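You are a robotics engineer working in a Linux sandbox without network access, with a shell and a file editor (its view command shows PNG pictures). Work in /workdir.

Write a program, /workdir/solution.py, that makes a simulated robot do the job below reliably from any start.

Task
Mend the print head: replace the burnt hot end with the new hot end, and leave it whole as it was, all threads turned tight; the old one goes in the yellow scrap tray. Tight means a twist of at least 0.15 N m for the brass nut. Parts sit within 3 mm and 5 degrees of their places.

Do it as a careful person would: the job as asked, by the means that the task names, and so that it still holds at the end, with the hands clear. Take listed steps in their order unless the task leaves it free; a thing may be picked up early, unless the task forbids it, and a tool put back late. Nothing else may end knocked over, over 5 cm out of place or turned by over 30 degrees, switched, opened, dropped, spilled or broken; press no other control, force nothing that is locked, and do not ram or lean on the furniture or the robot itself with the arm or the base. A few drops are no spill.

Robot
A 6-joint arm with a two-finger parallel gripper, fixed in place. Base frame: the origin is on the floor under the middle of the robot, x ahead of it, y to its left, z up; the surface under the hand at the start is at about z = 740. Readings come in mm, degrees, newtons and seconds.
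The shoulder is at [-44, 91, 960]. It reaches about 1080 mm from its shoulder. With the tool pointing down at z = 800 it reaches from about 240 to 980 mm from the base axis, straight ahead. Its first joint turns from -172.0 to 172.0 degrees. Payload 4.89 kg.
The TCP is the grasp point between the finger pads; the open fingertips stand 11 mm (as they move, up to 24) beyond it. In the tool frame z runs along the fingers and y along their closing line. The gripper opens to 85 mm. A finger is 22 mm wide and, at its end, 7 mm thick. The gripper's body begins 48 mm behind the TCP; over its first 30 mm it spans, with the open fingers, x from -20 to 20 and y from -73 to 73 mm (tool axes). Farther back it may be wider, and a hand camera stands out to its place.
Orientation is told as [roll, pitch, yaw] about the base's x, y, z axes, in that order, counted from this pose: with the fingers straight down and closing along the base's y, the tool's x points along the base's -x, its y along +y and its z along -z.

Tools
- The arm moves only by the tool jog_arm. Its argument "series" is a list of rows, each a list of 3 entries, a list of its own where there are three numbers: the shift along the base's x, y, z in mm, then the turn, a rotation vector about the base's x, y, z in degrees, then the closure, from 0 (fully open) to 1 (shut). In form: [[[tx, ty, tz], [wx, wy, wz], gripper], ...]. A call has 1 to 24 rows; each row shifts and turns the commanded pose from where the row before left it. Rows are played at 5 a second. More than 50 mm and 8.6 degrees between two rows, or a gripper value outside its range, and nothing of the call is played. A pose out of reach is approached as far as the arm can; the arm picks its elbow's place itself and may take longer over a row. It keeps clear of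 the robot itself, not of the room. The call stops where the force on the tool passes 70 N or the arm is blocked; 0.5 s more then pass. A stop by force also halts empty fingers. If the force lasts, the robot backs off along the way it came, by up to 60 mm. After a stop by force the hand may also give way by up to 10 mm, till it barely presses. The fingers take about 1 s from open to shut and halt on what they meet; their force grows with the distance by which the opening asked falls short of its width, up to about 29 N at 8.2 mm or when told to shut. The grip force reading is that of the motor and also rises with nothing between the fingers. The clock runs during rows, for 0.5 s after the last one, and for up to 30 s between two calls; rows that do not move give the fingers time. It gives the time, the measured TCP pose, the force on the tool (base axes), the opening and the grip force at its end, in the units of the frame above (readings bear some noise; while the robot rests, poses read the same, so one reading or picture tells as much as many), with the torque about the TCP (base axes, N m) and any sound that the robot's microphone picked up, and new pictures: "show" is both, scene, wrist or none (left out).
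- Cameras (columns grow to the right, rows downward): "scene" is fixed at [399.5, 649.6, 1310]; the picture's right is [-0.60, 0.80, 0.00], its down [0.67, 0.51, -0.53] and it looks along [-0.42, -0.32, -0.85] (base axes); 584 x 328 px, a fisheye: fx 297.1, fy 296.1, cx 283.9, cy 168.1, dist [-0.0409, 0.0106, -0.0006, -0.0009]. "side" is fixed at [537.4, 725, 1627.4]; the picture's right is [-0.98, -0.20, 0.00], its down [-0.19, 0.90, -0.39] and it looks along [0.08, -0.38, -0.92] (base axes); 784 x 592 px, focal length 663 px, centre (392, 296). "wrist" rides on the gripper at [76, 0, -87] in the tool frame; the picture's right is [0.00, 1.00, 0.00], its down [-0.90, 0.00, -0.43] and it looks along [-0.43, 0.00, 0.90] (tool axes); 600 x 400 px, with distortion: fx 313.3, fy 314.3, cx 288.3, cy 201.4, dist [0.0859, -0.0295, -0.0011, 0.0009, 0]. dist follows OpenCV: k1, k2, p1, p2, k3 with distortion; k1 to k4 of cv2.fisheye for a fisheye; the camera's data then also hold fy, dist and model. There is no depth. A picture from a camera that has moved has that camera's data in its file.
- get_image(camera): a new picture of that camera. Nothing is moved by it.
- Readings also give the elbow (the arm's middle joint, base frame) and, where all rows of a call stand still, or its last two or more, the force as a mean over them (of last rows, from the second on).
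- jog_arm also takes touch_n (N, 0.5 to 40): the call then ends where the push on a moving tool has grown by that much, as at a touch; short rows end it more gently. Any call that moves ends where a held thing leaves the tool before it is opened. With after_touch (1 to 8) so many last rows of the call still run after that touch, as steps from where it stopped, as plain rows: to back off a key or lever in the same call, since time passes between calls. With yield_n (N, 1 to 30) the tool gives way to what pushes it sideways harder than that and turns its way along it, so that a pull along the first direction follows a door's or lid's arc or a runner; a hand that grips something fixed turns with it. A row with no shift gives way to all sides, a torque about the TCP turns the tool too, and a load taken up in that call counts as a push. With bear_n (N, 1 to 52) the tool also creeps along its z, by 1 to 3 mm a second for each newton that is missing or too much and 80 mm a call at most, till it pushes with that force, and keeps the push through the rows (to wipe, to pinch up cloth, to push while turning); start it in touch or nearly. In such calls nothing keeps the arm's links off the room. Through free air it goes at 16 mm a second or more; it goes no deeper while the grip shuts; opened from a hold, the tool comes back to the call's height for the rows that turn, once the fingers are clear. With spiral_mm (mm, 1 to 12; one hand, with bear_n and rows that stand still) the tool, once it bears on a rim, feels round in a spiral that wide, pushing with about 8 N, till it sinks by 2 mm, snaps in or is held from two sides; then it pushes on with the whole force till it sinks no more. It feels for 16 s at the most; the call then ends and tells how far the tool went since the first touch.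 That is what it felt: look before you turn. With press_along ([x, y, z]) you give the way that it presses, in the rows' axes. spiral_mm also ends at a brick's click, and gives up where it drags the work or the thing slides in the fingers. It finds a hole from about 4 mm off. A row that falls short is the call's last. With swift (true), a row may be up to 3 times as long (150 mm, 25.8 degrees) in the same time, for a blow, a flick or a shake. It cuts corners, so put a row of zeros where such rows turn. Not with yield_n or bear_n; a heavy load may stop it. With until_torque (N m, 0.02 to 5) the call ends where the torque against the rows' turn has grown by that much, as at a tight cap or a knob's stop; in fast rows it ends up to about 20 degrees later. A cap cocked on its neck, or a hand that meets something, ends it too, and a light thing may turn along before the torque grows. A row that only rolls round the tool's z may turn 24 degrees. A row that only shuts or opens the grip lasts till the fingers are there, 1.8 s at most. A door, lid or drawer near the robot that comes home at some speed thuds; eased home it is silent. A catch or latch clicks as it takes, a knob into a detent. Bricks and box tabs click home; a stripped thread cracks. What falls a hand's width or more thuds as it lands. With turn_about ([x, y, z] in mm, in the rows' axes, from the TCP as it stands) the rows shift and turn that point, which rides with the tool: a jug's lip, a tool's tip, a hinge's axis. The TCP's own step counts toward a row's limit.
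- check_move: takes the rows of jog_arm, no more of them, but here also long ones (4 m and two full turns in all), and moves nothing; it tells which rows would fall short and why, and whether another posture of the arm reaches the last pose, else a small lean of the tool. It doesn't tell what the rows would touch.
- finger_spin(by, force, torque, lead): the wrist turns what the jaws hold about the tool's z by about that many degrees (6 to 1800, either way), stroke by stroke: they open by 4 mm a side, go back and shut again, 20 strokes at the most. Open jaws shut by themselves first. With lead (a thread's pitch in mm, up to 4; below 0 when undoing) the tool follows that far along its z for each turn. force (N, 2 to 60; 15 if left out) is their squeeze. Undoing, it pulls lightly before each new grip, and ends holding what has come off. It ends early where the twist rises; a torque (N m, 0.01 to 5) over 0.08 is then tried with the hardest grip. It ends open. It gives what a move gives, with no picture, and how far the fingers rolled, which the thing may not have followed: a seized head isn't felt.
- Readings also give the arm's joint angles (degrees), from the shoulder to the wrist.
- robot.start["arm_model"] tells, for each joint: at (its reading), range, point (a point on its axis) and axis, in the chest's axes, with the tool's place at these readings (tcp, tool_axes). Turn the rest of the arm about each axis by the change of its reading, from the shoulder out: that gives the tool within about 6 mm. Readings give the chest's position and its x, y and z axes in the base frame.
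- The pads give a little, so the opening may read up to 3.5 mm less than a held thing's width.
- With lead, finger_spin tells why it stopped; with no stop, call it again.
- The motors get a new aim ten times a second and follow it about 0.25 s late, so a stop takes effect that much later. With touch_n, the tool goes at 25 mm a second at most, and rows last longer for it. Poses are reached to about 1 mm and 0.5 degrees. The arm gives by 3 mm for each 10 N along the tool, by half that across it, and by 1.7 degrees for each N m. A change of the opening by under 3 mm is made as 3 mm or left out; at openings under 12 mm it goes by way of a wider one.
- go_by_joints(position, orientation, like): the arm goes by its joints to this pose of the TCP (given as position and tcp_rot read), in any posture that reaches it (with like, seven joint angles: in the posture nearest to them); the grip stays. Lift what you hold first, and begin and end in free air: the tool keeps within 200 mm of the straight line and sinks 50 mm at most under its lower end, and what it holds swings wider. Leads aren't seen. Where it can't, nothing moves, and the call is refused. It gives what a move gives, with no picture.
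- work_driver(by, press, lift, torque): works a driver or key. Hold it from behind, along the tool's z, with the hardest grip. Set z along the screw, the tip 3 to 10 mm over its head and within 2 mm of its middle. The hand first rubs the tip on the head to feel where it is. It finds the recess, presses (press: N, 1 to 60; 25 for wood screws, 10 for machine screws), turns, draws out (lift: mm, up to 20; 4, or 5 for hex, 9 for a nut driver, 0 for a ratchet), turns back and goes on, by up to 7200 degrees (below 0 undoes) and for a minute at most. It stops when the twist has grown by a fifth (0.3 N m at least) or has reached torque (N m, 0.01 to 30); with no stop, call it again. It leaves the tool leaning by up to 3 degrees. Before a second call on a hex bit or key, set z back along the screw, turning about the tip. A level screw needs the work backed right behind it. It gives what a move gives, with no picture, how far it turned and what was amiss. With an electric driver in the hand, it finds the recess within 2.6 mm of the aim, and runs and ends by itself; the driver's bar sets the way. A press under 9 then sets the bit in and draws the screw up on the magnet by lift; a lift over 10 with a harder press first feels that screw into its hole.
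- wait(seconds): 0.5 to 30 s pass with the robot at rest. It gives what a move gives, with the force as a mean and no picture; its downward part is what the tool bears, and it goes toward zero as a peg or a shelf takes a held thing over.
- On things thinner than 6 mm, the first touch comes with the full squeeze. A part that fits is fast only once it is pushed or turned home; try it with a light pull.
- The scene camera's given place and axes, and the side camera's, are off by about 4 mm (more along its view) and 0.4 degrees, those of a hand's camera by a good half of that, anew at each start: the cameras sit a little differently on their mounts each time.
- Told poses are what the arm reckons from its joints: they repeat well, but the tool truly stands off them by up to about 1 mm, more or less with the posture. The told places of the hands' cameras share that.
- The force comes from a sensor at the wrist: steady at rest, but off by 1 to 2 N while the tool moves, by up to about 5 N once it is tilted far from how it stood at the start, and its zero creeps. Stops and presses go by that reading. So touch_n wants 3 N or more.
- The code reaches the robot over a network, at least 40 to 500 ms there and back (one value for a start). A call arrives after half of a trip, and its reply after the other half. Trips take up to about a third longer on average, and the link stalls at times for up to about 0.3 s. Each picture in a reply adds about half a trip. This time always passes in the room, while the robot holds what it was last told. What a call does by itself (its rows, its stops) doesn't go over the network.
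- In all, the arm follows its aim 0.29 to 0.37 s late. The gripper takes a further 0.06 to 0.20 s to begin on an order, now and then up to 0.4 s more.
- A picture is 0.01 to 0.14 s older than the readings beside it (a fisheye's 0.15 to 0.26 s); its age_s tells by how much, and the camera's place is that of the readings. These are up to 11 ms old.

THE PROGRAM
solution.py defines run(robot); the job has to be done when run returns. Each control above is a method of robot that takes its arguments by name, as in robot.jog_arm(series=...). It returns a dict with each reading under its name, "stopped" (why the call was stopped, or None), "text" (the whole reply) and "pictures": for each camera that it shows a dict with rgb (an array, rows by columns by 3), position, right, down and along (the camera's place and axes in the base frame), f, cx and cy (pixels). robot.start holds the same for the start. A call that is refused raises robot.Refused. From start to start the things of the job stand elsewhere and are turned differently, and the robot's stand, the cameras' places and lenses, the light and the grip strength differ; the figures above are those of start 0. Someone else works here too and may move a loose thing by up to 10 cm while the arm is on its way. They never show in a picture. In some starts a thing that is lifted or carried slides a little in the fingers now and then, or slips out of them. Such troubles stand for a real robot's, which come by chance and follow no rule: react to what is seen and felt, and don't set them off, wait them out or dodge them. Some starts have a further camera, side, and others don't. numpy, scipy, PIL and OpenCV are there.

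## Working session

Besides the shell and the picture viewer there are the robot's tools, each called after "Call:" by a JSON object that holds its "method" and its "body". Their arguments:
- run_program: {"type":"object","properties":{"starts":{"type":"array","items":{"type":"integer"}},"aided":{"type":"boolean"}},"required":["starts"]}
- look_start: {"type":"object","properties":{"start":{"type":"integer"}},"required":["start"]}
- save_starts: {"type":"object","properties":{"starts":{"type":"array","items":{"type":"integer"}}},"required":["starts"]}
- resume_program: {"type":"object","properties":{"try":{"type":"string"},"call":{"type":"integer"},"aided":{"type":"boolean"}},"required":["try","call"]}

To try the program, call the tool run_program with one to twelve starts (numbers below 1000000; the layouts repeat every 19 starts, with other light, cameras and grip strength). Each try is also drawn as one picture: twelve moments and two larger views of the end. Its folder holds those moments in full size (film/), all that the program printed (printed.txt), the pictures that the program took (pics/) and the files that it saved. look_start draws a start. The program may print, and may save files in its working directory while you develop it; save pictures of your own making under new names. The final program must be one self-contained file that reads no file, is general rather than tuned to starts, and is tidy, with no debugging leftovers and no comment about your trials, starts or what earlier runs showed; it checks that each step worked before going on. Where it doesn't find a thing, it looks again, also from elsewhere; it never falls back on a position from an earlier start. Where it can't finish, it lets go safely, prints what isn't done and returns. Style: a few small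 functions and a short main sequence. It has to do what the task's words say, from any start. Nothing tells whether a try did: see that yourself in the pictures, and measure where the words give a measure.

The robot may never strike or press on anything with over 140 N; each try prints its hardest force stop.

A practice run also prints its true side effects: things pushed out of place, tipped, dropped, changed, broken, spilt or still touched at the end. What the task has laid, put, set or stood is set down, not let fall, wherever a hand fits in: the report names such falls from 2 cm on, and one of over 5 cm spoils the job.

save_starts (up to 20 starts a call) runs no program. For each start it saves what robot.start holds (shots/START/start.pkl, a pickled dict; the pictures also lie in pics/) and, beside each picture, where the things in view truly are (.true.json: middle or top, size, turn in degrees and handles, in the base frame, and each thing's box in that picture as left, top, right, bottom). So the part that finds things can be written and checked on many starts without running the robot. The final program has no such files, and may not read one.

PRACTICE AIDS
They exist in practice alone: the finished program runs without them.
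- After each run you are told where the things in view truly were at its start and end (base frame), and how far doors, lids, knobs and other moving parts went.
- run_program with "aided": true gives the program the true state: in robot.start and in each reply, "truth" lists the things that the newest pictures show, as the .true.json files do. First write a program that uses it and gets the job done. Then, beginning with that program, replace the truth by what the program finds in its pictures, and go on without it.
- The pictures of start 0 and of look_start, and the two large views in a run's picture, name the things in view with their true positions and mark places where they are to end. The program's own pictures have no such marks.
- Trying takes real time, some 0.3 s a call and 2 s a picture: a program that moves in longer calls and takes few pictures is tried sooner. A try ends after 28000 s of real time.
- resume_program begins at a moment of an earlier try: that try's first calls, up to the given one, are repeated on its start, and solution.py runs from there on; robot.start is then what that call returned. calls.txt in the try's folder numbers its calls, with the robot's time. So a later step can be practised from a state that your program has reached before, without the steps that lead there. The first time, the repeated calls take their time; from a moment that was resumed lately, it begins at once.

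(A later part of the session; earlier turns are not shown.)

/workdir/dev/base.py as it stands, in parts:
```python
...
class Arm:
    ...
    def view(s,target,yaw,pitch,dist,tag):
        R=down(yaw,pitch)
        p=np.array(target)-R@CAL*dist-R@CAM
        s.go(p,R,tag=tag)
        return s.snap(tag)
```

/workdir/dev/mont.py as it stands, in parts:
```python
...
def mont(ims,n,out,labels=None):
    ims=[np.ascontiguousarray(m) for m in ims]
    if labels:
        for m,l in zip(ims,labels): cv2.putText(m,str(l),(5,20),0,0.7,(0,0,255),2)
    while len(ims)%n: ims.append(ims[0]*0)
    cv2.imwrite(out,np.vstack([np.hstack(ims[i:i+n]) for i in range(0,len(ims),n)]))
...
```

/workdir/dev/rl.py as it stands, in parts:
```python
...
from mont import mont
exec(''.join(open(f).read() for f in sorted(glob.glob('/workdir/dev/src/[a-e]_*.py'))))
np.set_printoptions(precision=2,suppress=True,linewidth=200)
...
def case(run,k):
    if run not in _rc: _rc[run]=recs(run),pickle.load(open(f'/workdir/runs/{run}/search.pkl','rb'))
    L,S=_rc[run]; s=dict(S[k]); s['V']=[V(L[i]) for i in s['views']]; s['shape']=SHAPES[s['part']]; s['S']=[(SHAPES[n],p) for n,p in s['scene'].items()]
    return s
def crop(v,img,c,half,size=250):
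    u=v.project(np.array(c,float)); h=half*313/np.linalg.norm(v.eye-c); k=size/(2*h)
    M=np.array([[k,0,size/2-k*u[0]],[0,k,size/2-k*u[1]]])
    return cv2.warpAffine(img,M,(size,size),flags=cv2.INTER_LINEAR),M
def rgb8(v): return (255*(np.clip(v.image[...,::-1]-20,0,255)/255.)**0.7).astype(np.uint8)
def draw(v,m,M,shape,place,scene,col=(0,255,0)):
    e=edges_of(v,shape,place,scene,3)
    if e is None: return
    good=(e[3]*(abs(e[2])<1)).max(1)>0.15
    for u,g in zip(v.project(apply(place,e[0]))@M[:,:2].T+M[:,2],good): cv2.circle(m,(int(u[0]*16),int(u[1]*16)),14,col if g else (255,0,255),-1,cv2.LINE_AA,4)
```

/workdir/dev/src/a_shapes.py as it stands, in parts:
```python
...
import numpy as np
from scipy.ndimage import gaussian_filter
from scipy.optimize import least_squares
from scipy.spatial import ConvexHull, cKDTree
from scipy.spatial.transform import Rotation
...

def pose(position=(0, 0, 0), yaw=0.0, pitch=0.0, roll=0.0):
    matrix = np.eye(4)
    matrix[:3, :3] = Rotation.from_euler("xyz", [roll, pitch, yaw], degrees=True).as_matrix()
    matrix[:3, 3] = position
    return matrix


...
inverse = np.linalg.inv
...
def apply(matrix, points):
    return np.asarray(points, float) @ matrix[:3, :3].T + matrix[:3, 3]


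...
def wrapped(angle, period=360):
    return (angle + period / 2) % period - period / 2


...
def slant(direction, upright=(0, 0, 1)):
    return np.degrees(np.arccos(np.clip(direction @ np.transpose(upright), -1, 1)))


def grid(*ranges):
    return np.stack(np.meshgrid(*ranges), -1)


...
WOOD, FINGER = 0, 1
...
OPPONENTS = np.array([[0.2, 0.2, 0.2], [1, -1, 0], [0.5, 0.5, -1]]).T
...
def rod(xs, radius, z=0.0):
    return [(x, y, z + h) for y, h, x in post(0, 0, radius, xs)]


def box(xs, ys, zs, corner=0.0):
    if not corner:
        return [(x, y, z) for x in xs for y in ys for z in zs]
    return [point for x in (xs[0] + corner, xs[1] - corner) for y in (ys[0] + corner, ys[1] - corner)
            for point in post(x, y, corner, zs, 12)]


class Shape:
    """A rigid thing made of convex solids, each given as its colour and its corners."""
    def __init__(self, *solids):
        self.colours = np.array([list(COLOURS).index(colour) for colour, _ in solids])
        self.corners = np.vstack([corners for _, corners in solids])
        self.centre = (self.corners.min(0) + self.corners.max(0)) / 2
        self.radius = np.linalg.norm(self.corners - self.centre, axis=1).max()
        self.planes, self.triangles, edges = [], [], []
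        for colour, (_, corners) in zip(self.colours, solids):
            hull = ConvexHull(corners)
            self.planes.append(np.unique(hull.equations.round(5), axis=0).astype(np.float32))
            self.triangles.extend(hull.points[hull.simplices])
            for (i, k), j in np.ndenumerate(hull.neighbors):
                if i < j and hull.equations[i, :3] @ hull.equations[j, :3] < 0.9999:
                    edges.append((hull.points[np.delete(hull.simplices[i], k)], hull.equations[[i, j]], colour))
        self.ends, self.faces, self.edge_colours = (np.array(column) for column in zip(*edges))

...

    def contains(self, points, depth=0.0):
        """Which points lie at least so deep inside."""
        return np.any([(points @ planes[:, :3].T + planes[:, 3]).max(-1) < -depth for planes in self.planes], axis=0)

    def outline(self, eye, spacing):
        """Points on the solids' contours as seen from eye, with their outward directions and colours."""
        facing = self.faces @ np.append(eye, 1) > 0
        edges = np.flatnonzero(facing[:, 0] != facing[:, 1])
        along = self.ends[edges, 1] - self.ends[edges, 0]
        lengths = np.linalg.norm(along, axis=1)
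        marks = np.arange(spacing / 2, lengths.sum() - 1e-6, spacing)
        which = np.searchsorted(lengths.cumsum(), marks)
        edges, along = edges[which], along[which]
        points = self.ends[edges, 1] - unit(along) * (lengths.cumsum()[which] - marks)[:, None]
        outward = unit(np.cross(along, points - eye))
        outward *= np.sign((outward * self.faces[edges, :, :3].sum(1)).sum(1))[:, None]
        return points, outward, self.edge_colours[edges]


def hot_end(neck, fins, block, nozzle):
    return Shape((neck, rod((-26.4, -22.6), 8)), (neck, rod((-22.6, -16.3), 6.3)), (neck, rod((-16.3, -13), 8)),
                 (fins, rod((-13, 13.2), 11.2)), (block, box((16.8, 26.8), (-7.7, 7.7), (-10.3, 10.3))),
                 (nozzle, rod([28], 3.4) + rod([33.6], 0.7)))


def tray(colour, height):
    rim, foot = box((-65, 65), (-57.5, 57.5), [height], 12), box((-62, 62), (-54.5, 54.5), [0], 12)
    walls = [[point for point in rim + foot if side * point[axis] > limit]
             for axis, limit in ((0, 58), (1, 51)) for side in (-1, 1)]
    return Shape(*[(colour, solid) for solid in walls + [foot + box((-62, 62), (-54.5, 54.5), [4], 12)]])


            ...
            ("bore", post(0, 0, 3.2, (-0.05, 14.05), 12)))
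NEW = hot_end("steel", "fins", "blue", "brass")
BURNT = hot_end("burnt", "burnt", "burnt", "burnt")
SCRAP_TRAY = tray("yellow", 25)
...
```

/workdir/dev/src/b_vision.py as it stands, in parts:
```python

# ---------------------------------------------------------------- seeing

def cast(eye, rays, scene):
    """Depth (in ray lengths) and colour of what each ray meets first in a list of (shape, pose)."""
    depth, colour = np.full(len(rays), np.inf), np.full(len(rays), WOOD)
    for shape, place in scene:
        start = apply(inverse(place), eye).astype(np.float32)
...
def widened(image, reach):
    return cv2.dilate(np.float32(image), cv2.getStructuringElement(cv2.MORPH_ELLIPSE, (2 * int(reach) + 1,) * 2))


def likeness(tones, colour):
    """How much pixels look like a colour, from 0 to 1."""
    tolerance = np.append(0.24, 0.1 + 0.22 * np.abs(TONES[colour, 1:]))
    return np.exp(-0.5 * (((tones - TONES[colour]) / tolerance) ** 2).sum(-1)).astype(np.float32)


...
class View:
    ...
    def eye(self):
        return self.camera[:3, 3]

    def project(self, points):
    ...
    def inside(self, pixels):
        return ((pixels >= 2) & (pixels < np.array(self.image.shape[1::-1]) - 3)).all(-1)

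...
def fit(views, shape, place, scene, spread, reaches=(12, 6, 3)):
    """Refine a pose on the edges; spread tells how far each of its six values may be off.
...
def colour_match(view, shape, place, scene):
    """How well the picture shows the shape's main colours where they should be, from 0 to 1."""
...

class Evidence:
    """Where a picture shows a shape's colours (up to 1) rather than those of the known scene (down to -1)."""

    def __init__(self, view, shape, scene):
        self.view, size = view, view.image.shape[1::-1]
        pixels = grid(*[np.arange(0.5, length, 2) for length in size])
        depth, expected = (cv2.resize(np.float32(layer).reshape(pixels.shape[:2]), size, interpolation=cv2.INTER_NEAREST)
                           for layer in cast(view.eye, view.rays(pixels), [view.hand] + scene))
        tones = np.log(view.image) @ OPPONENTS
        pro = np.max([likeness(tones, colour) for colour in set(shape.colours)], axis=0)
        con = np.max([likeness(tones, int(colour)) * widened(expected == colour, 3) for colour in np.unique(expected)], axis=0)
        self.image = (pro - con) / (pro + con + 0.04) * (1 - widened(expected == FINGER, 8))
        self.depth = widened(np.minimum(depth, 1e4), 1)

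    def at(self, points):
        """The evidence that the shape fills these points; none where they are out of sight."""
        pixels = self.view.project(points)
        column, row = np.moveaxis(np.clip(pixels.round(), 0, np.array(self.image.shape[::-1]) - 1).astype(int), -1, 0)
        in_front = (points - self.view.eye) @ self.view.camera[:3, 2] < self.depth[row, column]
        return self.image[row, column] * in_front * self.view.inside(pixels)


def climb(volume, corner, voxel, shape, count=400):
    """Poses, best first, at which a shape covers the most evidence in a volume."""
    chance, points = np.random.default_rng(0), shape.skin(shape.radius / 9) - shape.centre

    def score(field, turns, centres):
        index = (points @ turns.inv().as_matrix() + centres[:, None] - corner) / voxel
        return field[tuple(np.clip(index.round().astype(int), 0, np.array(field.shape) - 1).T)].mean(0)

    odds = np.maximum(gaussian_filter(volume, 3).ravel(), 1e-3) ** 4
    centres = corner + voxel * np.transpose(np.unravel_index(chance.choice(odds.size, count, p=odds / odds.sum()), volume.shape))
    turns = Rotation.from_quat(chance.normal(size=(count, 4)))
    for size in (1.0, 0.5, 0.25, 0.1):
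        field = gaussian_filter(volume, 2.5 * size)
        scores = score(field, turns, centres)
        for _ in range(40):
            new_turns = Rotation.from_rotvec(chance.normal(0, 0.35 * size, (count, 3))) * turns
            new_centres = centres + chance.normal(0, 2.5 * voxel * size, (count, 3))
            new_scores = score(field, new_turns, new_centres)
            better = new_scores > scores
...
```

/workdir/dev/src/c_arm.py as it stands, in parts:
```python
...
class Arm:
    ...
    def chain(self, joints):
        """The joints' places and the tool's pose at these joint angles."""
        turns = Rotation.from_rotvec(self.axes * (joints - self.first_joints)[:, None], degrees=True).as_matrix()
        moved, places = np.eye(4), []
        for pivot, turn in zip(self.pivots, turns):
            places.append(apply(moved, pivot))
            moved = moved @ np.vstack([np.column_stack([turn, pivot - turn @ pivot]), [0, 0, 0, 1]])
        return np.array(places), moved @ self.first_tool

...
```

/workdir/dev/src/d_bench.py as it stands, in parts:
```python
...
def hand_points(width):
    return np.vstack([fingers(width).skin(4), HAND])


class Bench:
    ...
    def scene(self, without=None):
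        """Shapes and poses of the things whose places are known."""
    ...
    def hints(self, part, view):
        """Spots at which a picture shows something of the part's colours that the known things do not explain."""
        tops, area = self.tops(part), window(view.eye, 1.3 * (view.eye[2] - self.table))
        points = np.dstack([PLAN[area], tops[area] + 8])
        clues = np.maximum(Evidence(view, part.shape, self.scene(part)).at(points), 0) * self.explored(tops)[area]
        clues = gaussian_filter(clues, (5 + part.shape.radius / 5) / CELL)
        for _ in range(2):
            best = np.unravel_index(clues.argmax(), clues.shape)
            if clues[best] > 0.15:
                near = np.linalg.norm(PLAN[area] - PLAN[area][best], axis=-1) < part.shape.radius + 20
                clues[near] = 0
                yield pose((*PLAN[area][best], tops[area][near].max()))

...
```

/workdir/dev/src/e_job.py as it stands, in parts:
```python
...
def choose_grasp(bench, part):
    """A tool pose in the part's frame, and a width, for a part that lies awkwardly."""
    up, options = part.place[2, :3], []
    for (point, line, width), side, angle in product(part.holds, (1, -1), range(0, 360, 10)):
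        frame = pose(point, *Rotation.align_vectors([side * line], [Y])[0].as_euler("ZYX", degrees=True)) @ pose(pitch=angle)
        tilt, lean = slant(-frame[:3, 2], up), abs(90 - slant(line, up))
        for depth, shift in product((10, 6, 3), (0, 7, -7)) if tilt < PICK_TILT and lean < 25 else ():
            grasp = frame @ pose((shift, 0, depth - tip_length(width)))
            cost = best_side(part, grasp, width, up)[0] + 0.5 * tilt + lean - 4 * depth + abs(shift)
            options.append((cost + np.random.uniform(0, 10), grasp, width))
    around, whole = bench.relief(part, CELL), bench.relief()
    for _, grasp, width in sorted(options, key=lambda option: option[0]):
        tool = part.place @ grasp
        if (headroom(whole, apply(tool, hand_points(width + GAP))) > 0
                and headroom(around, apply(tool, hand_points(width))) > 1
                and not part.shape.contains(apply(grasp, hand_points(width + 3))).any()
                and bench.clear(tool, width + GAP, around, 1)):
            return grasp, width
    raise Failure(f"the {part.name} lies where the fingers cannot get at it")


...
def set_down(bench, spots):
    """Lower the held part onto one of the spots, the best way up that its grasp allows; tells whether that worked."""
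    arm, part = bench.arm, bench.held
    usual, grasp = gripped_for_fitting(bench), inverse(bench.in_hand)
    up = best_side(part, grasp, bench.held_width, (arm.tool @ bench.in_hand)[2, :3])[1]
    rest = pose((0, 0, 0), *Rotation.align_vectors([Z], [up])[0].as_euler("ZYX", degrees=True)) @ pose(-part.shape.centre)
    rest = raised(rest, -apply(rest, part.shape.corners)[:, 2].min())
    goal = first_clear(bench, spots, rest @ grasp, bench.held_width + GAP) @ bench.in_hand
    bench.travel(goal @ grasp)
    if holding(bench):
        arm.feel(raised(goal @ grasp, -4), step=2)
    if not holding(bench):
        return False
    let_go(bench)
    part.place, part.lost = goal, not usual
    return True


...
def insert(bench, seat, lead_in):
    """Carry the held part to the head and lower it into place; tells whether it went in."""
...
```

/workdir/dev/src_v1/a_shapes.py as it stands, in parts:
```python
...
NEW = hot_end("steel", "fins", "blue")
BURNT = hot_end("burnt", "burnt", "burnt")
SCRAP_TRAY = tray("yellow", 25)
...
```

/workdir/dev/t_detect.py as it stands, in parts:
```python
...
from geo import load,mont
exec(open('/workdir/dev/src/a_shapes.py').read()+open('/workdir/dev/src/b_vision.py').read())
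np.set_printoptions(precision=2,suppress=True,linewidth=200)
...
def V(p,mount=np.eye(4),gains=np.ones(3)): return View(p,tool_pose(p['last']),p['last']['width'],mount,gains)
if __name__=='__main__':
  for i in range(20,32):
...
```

View /workdir/pics/m.png

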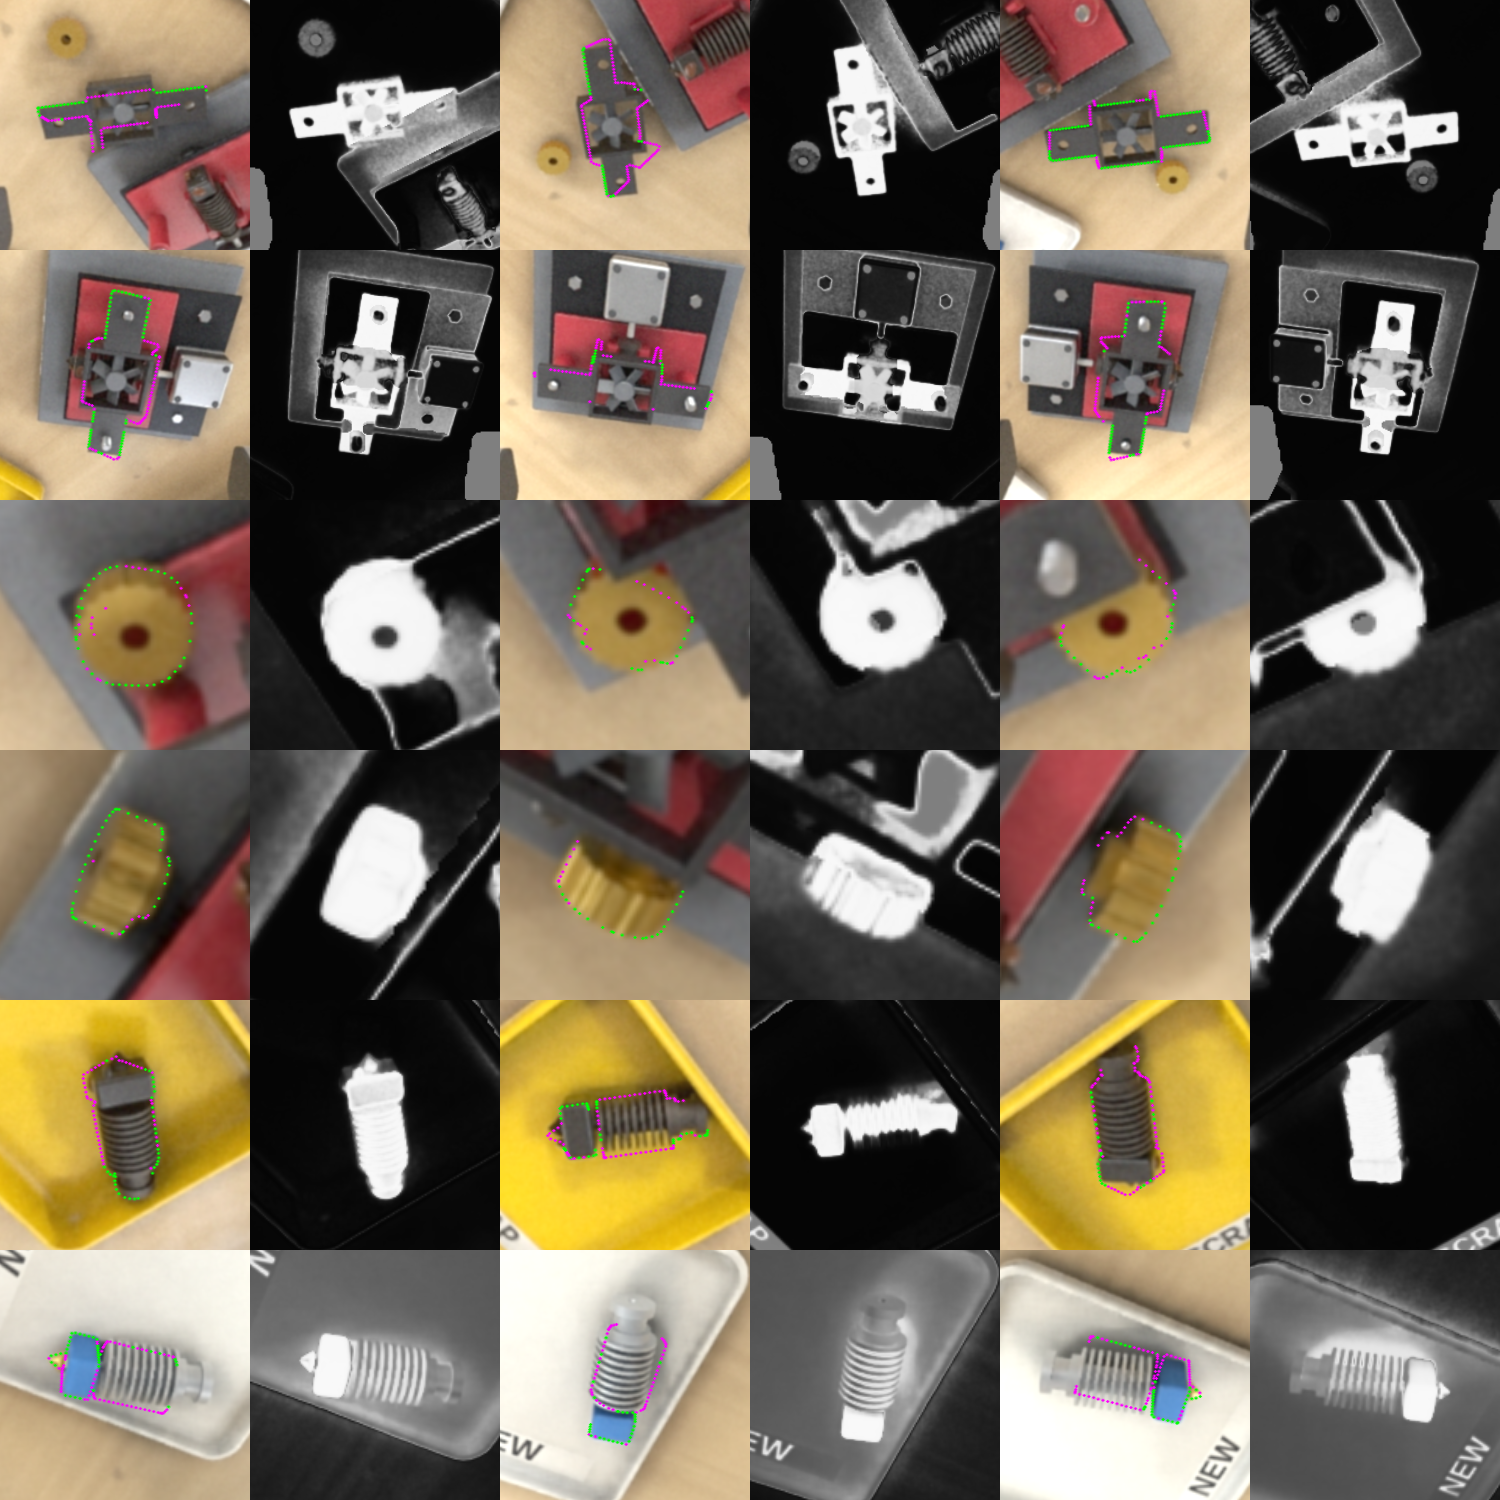

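```bash
cd /workdir/dev; python3 - <<'E'
s=open('src/a_shapes.py').read()
a=s.index("    def contains(self"); b=s.index("    def outline(self")
s=s[:a]+'''    def distance(self, points):
        """About how far points lie outside; below zero within."""
        return np.min([(points @ planes[:, :3].T + planes[:, 3]).max(-1) for planes in self.planes], axis=0)

'''+s[b:]
s=s.replace('''        self.centre = (''','''        self.spans = np.cumsum([len(corners) for _, corners in solids])[:-1]
        self.centre = (''')
s=s.replace("from scipy.ndimage import gaussian_filter","from scipy.ndimage import gaussian_filter, map_coordinates").replace("ConvexHull, cKDTree","ConvexHull")
open('src/a_shapes.py','w').write(s)
s=open('src/e_job.py').read()
s=s.replace("not part.shape.contains(apply(grasp, hand_points(width + 3))).any()","part.shape.distance(apply(grasp, hand_points(width + 3))).min() > 0")
open('src/e_job.py','w').write(s)
s=open('src/b_vision.py').read()
s=s[:s.index("class Evidence:")]+'''class Evidence:
    """For each colour of a shape, where a picture shows it (up to 1) rather than the known scene (down to -1)."""

    def __init__(self, view, shape, scene, table):
        self.view, size = view, view.image.shape[1::-1]
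        pixels = grid(*[np.arange(0.5, length, 2) for length in size])
        rays = view.rays(pixels)
        depth, expected = cast(view.eye, rays, [view.hand] + scene)
        self.heights, expected = (
            cv2.resize(np.float32(layer).reshape(pixels.shape[:2]), size, interpolation=cv2.INTER_NEAREST)
            for layer in (np.where(expected == WOOD, table, view.eye[2] + rays[:, 2] * depth), expected))
        tones = np.log(view.image) @ OPPONENTS
        con = np.max([np.maximum(likeness(tones, colour), 0.7 * likeness(tones + SHADOW, colour)) * widened(expected == colour, 3)
                      for colour in np.unique(expected).astype(int)], axis=0)
        pros = {colour: likeness(tones, colour) for colour in shape.colours}
        self.images = {colour: (pro - con) / (pro + con + 0.04) * (1 - widened(expected == FINGER, 8)) for colour, pro in pros.items()}

    def at(self, points, colour):
        """The evidence that this colour fills the points; none where they are out of sight."""
        pixels = self.view.project(points)
        column, row = np.moveaxis(np.clip(pixels.round(), 0, np.array(self.heights.shape[::-1]) - 1).astype(int), -1, 0)
        return self.images[colour][row, column] * (points[..., 2] > self.heights[row, column]) * self.view.inside(pixels)

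    def focus(self, middle, reach):
        """Keep a small patch round a point, without what may hide that point."""
        scale = PATCH / 2 / reach * np.linalg.norm(self.view.eye - middle) / self.view.lens[0, 0]
        self.zoom = np.column_stack([scale * np.eye(2), PATCH / 2 - scale * self.view.project(middle)])
        open_to_view = widened(self.heights, 2) < middle[2]
        self.patches = {colour: cv2.warpAffine(np.where(open_to_view, image, np.maximum(image, 0)), self.zoom, (PATCH, PATCH))
                        for colour, image in self.images.items()}

    def covered(self, shape, corners):
        """The evidence under the shape's silhouette, for each of many sets of its corners."""
        pixels = (8 * (self.view.project(corners) @ self.zoom[:, :2] + self.zoom[:, 2])).round().astype(np.int32)
        solids, sums = np.split(pixels, shape.spans, axis=1), np.zeros(len(corners))
        for (colour, patch), i in product(self.patches.items(), range(len(corners))):
            mask = np.zeros((PATCH, PATCH), np.float32)
            for k in np.flatnonzero(shape.colours == colour):
                cv2.fillConvexPoly(mask, cv2.convexHull(solids[k][i]), 1, shift=3)
            sums[i] += np.vdot(mask, patch)
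        return sums


def evolve(score, turns, centres, size):
    """The best poses that random trials find, starting from many and dropping the poor ones as the steps shrink."""
    chance, scores = np.random.default_rng(0), score(turns, centres)
    for count, rounds, step in ((150, 12, 1.0), (50, 40, 0.6), (20, 70, 0.3), (8, 80, 0.12)):
        best = np.argsort(-scores)[:count]
        turns, centres, scores = turns[best], centres[best], scores[best]
        for _ in range(rounds):
            steps = chance.normal(0, step, (count, 6)) * (chance.random((count, 6)) < 0.6)
            new_turns, new_centres = turns @ Rotation.from_rotvec(0.25 * steps[:, 3:]).as_matrix(), centres + size * steps[:, :3]
            new_scores = score(new_turns, new_centres)
            better = new_scores > scores
            turns[better], centres[better], scores[better] = new_turns[better], new_centres[better], new_scores[better]
    return [placed(turns[i], centres[i]) for i in np.argsort(-scores)]


def search(views, shape, spot, scene, table):
    """Poses near a spot at which a shape, resting in any way, fills the silhouettes in several pictures."""
    voxel, reach, chance = 2 + shape.radius / 30, shape.radius + 25, np.random.default_rng(0)
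    corner = np.append(spot[:2, 3] - reach, table - 2 * voxel)
    points = grid(*[np.arange(low, high, voxel) for low, high in zip(corner, spot[:3, 3] + reach)]).swapaxes(0, 1)
    room = np.min([points[..., 2] - table] + [other.distance(apply(inverse(place), points)) for other, place in scene], axis=0)
    clues = [Evidence(view, shape, scene, table) for view in views]
    volume = np.mean([clue.at(points, shape.colours[0]) for clue in clues], axis=0)
    odds = np.maximum(gaussian_filter(np.where(room > 0, volume, -0.5), 1.5).ravel(), 1e-3) ** 6
    middles = chance.choice(points.reshape(-1, 3), 1500, p=odds / odds.sum())
    for clue in clues:
        clue.focus(np.median(middles, 0), 1.5 * shape.radius + 10)
    pivot = shape.corners[:shape.spans[0]].mean(0)
    corners, skin = shape.corners - pivot, shape.skin(shape.radius / 5) - pivot

    def score(turns, centres):
        backs = turns.swapaxes(1, 2)
        index = (skin @ backs + centres[:, None] - corner) / voxel
        hover = np.abs(map_coordinates(room, index.T, order=1, mode="nearest").min(0))
        covered = sum(clue.covered(shape, corners @ backs + centres[:, None]) for clue in clues)
        return covered - np.abs(covered) * 0.02 * np.clip(hover - 0.7, 0, 10)

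    turns = Rotation.from_quat(chance.normal(size=(len(middles), 4))).as_matrix()
    for guess in evolve(score, turns, (middles + np.median(middles, 0)) / 2, 1.5 + shape.radius / 15)[:1]:
        guess = guess @ pose(-pivot)
        place, support, _ = fit(views, shape, guess, scene, [1.5, 1.5, 1.5, 3, 3, 3], (4, 3))
        yield guess, support * np.mean([colour_match(view, shape, guess, scene) for view in views])
        yield place, support * np.mean([colour_match(view, shape, place, scene) for view in views])
'''
s=s.replace('''# ---------------------------------------------------------------- seeing
''','''# ---------------------------------------------------------------- seeing

SHADOW = np.array([0.3, 0, 0])   # the tone that a shadow takes away
PATCH = 112

''')
open('src/b_vision.py','w').write(s)
s=open('src/a_shapes.py').read()
s=s.replace('''def pose(position=(0, 0, 0), yaw=0.0, pitch=0.0, roll=0.0):
    matrix = np.eye(4)
    matrix[:3, :3] = Rotation.from_euler("xyz", [roll, pitch, yaw], degrees=True).as_matrix()
    matrix[:3, 3] = position
    return matrix
''','''def placed(turn, position=(0, 0, 0)):
    matrix = np.eye(4)
    matrix[:3, :3], matrix[:3, 3] = turn, position
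    return matrix


def pose(position=(0, 0, 0), yaw=0.0, pitch=0.0, roll=0.0):
    return placed(Rotation.from_euler("xyz", [roll, pitch, yaw], degrees=True).as_matrix(), position)


def aligning(first, second):
    """A turn that brings one direction onto another."""
    return placed(Rotation.align_vectors([second], [first])[0].as_matrix())
''')
a=s.index("def hot_end("); b=s.index("def tray(")
s=s[:a]+'''def hot_end(block, metal, nozzle):
    return Shape((block, box((16.8, 26.8), (-7.7, 7.7), (-10.3, 10.3))), (nozzle, rod([28], 3.4) + rod([33.6], 0.7)),
                 (metal, rod((-13, 13.2), 11.2)), (metal, rod((-16.3, -13), 8)), (metal, rod((-22.6, -16.3), 6.3)),
                 (metal, rod((-26.4, -22.6), 8)))


'''+s[b:]
s=s.replace('hot_end("steel", "fins", "blue", "brass")','hot_end("blue", "fins", "brass")').replace('hot_end("burnt", "burnt", "burnt", "burnt")','hot_end("burnt", "burnt", "burnt")')
open('src/a_shapes.py','w').write(s)
s=open('src/e_job.py').read()
s=s.replace('''pose(point, *Rotation.align_vectors([side * line], [Y])[0].as_euler("ZYX", degrees=True))''','pose(point) @ aligning(Y, side * line)')
s=s.replace('''pose((0, 0, 0), *Rotation.align_vectors([Z], [up])[0].as_euler("ZYX", degrees=True))''','aligning(up, Z)')
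open('src/e_job.py','w').write(s)
s=open('src/c_arm.py').read()
s=s.replace('''.as_euler("ZYX", degrees=True)
            poses.append(pose((start + share * (target - start))[:3, 3], *lean)''','''.as_matrix()
            poses.append(placed(lean, (start + share * (target - start))[:3, 3])''')
s=s.replace("moved @ np.vstack([np.column_stack([turn, pivot - turn @ pivot]), [0, 0, 0, 1]])","moved @ placed(turn, pivot - turn @ pivot)")
open('src/c_arm.py','w').write(s)
s=open('src/d_bench.py').read()
s=s.replace("Evidence(view, part.shape, self.scene(part)).at(points)","Evidence(view, part.shape, self.scene(part), self.table).at(points, part.shape.colours[0])")
open('src/d_bench.py','w').write(s)
E
cat > t_search.py <<'E'
import sys; sys.path.insert(0,'/workdir/dev')
from rl import *
from multiprocessing import Pool
cv2.setNumThreads(1)
def one(a):
    run,k=a; s=case(run,k); t0=time.time(); out=list(search(s['V'],s['shape'],s['spot'],s['S'],s['table'])); dt=time.time()-t0; t=s['truth']; txt=f"{run[:3]}_{run[9:]}:{k} {s['part'][:5]} {dt:.0f}s true t{t['tilt']}|"
    for pl,q in out:
        d=apply(pl,s['shape'].centre)-t['centre']-[0,0,s['table']-740]; tl=slant(pl[:3,2]); tl=min(tl,180-tl) if 'hot' in s['part'] else tl
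        dy=wrapped(np.degrees(np.arctan2(pl[1,0],pl[0,0]))-t['yaw']+90,360 if 'hot' in s['part'] else 180) if 'nut' not in s['part'] else 0
        txt+=f" d{np.linalg.norm(d[:2]):.1f} z{d[2]:.1f} t{tl:.0f} y{dy:.0f} q{q:.2f}|"
    ims=[]
    for v in s['V'][::2]:
        m,M=crop(v,rgb8(v),apply(out[0][0],s['shape'].centre),s['shape'].radius*1.3+8,200); draw(v,m,M,s['shape'],out[-1][0],s['S']); ims.append(m)
    cv2.putText(ims[0],txt.split()[0],(3,14),0,0.45,(0,0,255))
    return txt,np.hstack(ims)
if __name__=='__main__':
    C=[]
    for a in sys.argv[1:]:
        r,ks=a.split(':'); r=r.replace('_','_start'); C+=[(r,int(k)) for k in ks.split(',')]
    R=Pool(2).map(one,C,1); print('\n'.join(r[0] for r in R)); mont([r[1] for r in R],4,'/workdir/pics/m.png')
E
cd ..; export OMP_NUM_THREADS=1; python3 dev/t_search.py 017_6:0,1,2 018_0:0,1 018_1:0 018_2:0,1,2,3,4,10,11,12 018_3:0,1,7,8,9,10
```

```text
017_6:0 new h 5s true t0| d3.5 z-1.6 t7 y-8 q0.25| d1.9 z-2.3 t8 y-5 q0.25|
017_6:1 new h 5s true t0| d315.5 z-8.5 t20 y-152 q0.00| d315.6 z-11.2 t19 y-152 q0.00|
017_6:2 new h 4s true t0| d0.7 z0.4 t5 y1 q0.25| d0.8 z-0.2 t1 y0 q0.25|
018_0:0 fan s 3s true t0| d169.9 z-39.1 t179 y-71 q0.47| d169.0 z-38.5 t180 y-71 q0.48|
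018_0:1 burnt 3s true t0| d263.8 z-29.3 t54 y25 q0.18| d261.6 z-30.3 t59 y26 q0.17|
018_1:0 brass 4s true t90| d1.5 z0.1 t89 y0 q0.40| d1.6 z-0.5 t91 y0 q0.40|
018_2:0 brass 4s true t0| d1.1 z-0.6 t0 y0 q0.61| d1.3 z-0.3 t1 y0 q0.61|
018_2:1 fan s 3s true t0| d2.6 z0.2 t5 y1 q0.42| d0.9 z0.2 t0 y-1 q0.42|
018_2:2 burnt 5s true t78| d334.2 z0.8 t41 y103 q0.06| d333.7 z0.6 t42 y103 q0.06|
018_2:3 burnt 4s true t78| d3.1 z-0.2 t26 y3 q0.15| d1.4 z0.4 t28 y-1 q0.15|
018_2:4 burnt 4s true t79| d1.0 z-0.6 t11 y-1 q0.18| d1.4 z0.8 t6 y1 q0.18|
018_2:10 new h 4s true t0| d0.5 z-3.1 t9 y-3 q0.28| d0.5 z-2.7 t8 y-4 q0.28|
018_2:11 fan s 3s true t68| d0.3 z-0.0 t72 y-1 q0.48| d1.3 z0.2 t68 y0 q0.48|
018_2:12 fan s 3s true t0| d1.5 z0.3 t1 y-1 q0.43| d0.5 z0.2 t0 y-1 q0.43|
018_3:0 brass 4s true t0| d1.3 z5.3 t140 y0 q0.33| d1.3 z5.6 t140 y0 q0.33|
018_3:1 fan s 3s true t0| d3.5 z1.6 t8 y-1 q0.48| d0.9 z0.7 t2 y-0 q0.47|
018_3:7 burnt 4s true t90| d0.2 z-0.5 t79 y-90 q0.37| d0.9 z-0.3 t84 y-90 q0.36|
018_3:8 burnt 4s true t88| d298.9 z3.5 t50 y64 q0.03| d297.7 z3.3 t50 y64 q0.03|
018_3:9 burnt 4s true t88| d1.2 z0.0 t13 y-2 q0.17| d0.5 z1.2 t16 y-2 q0.17|
018_3:10 fan s 3s true t0| d3.9 z2.3 t14 y0 q0.44| d1.2 z0.3 t1 y-1 q0.44|
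```

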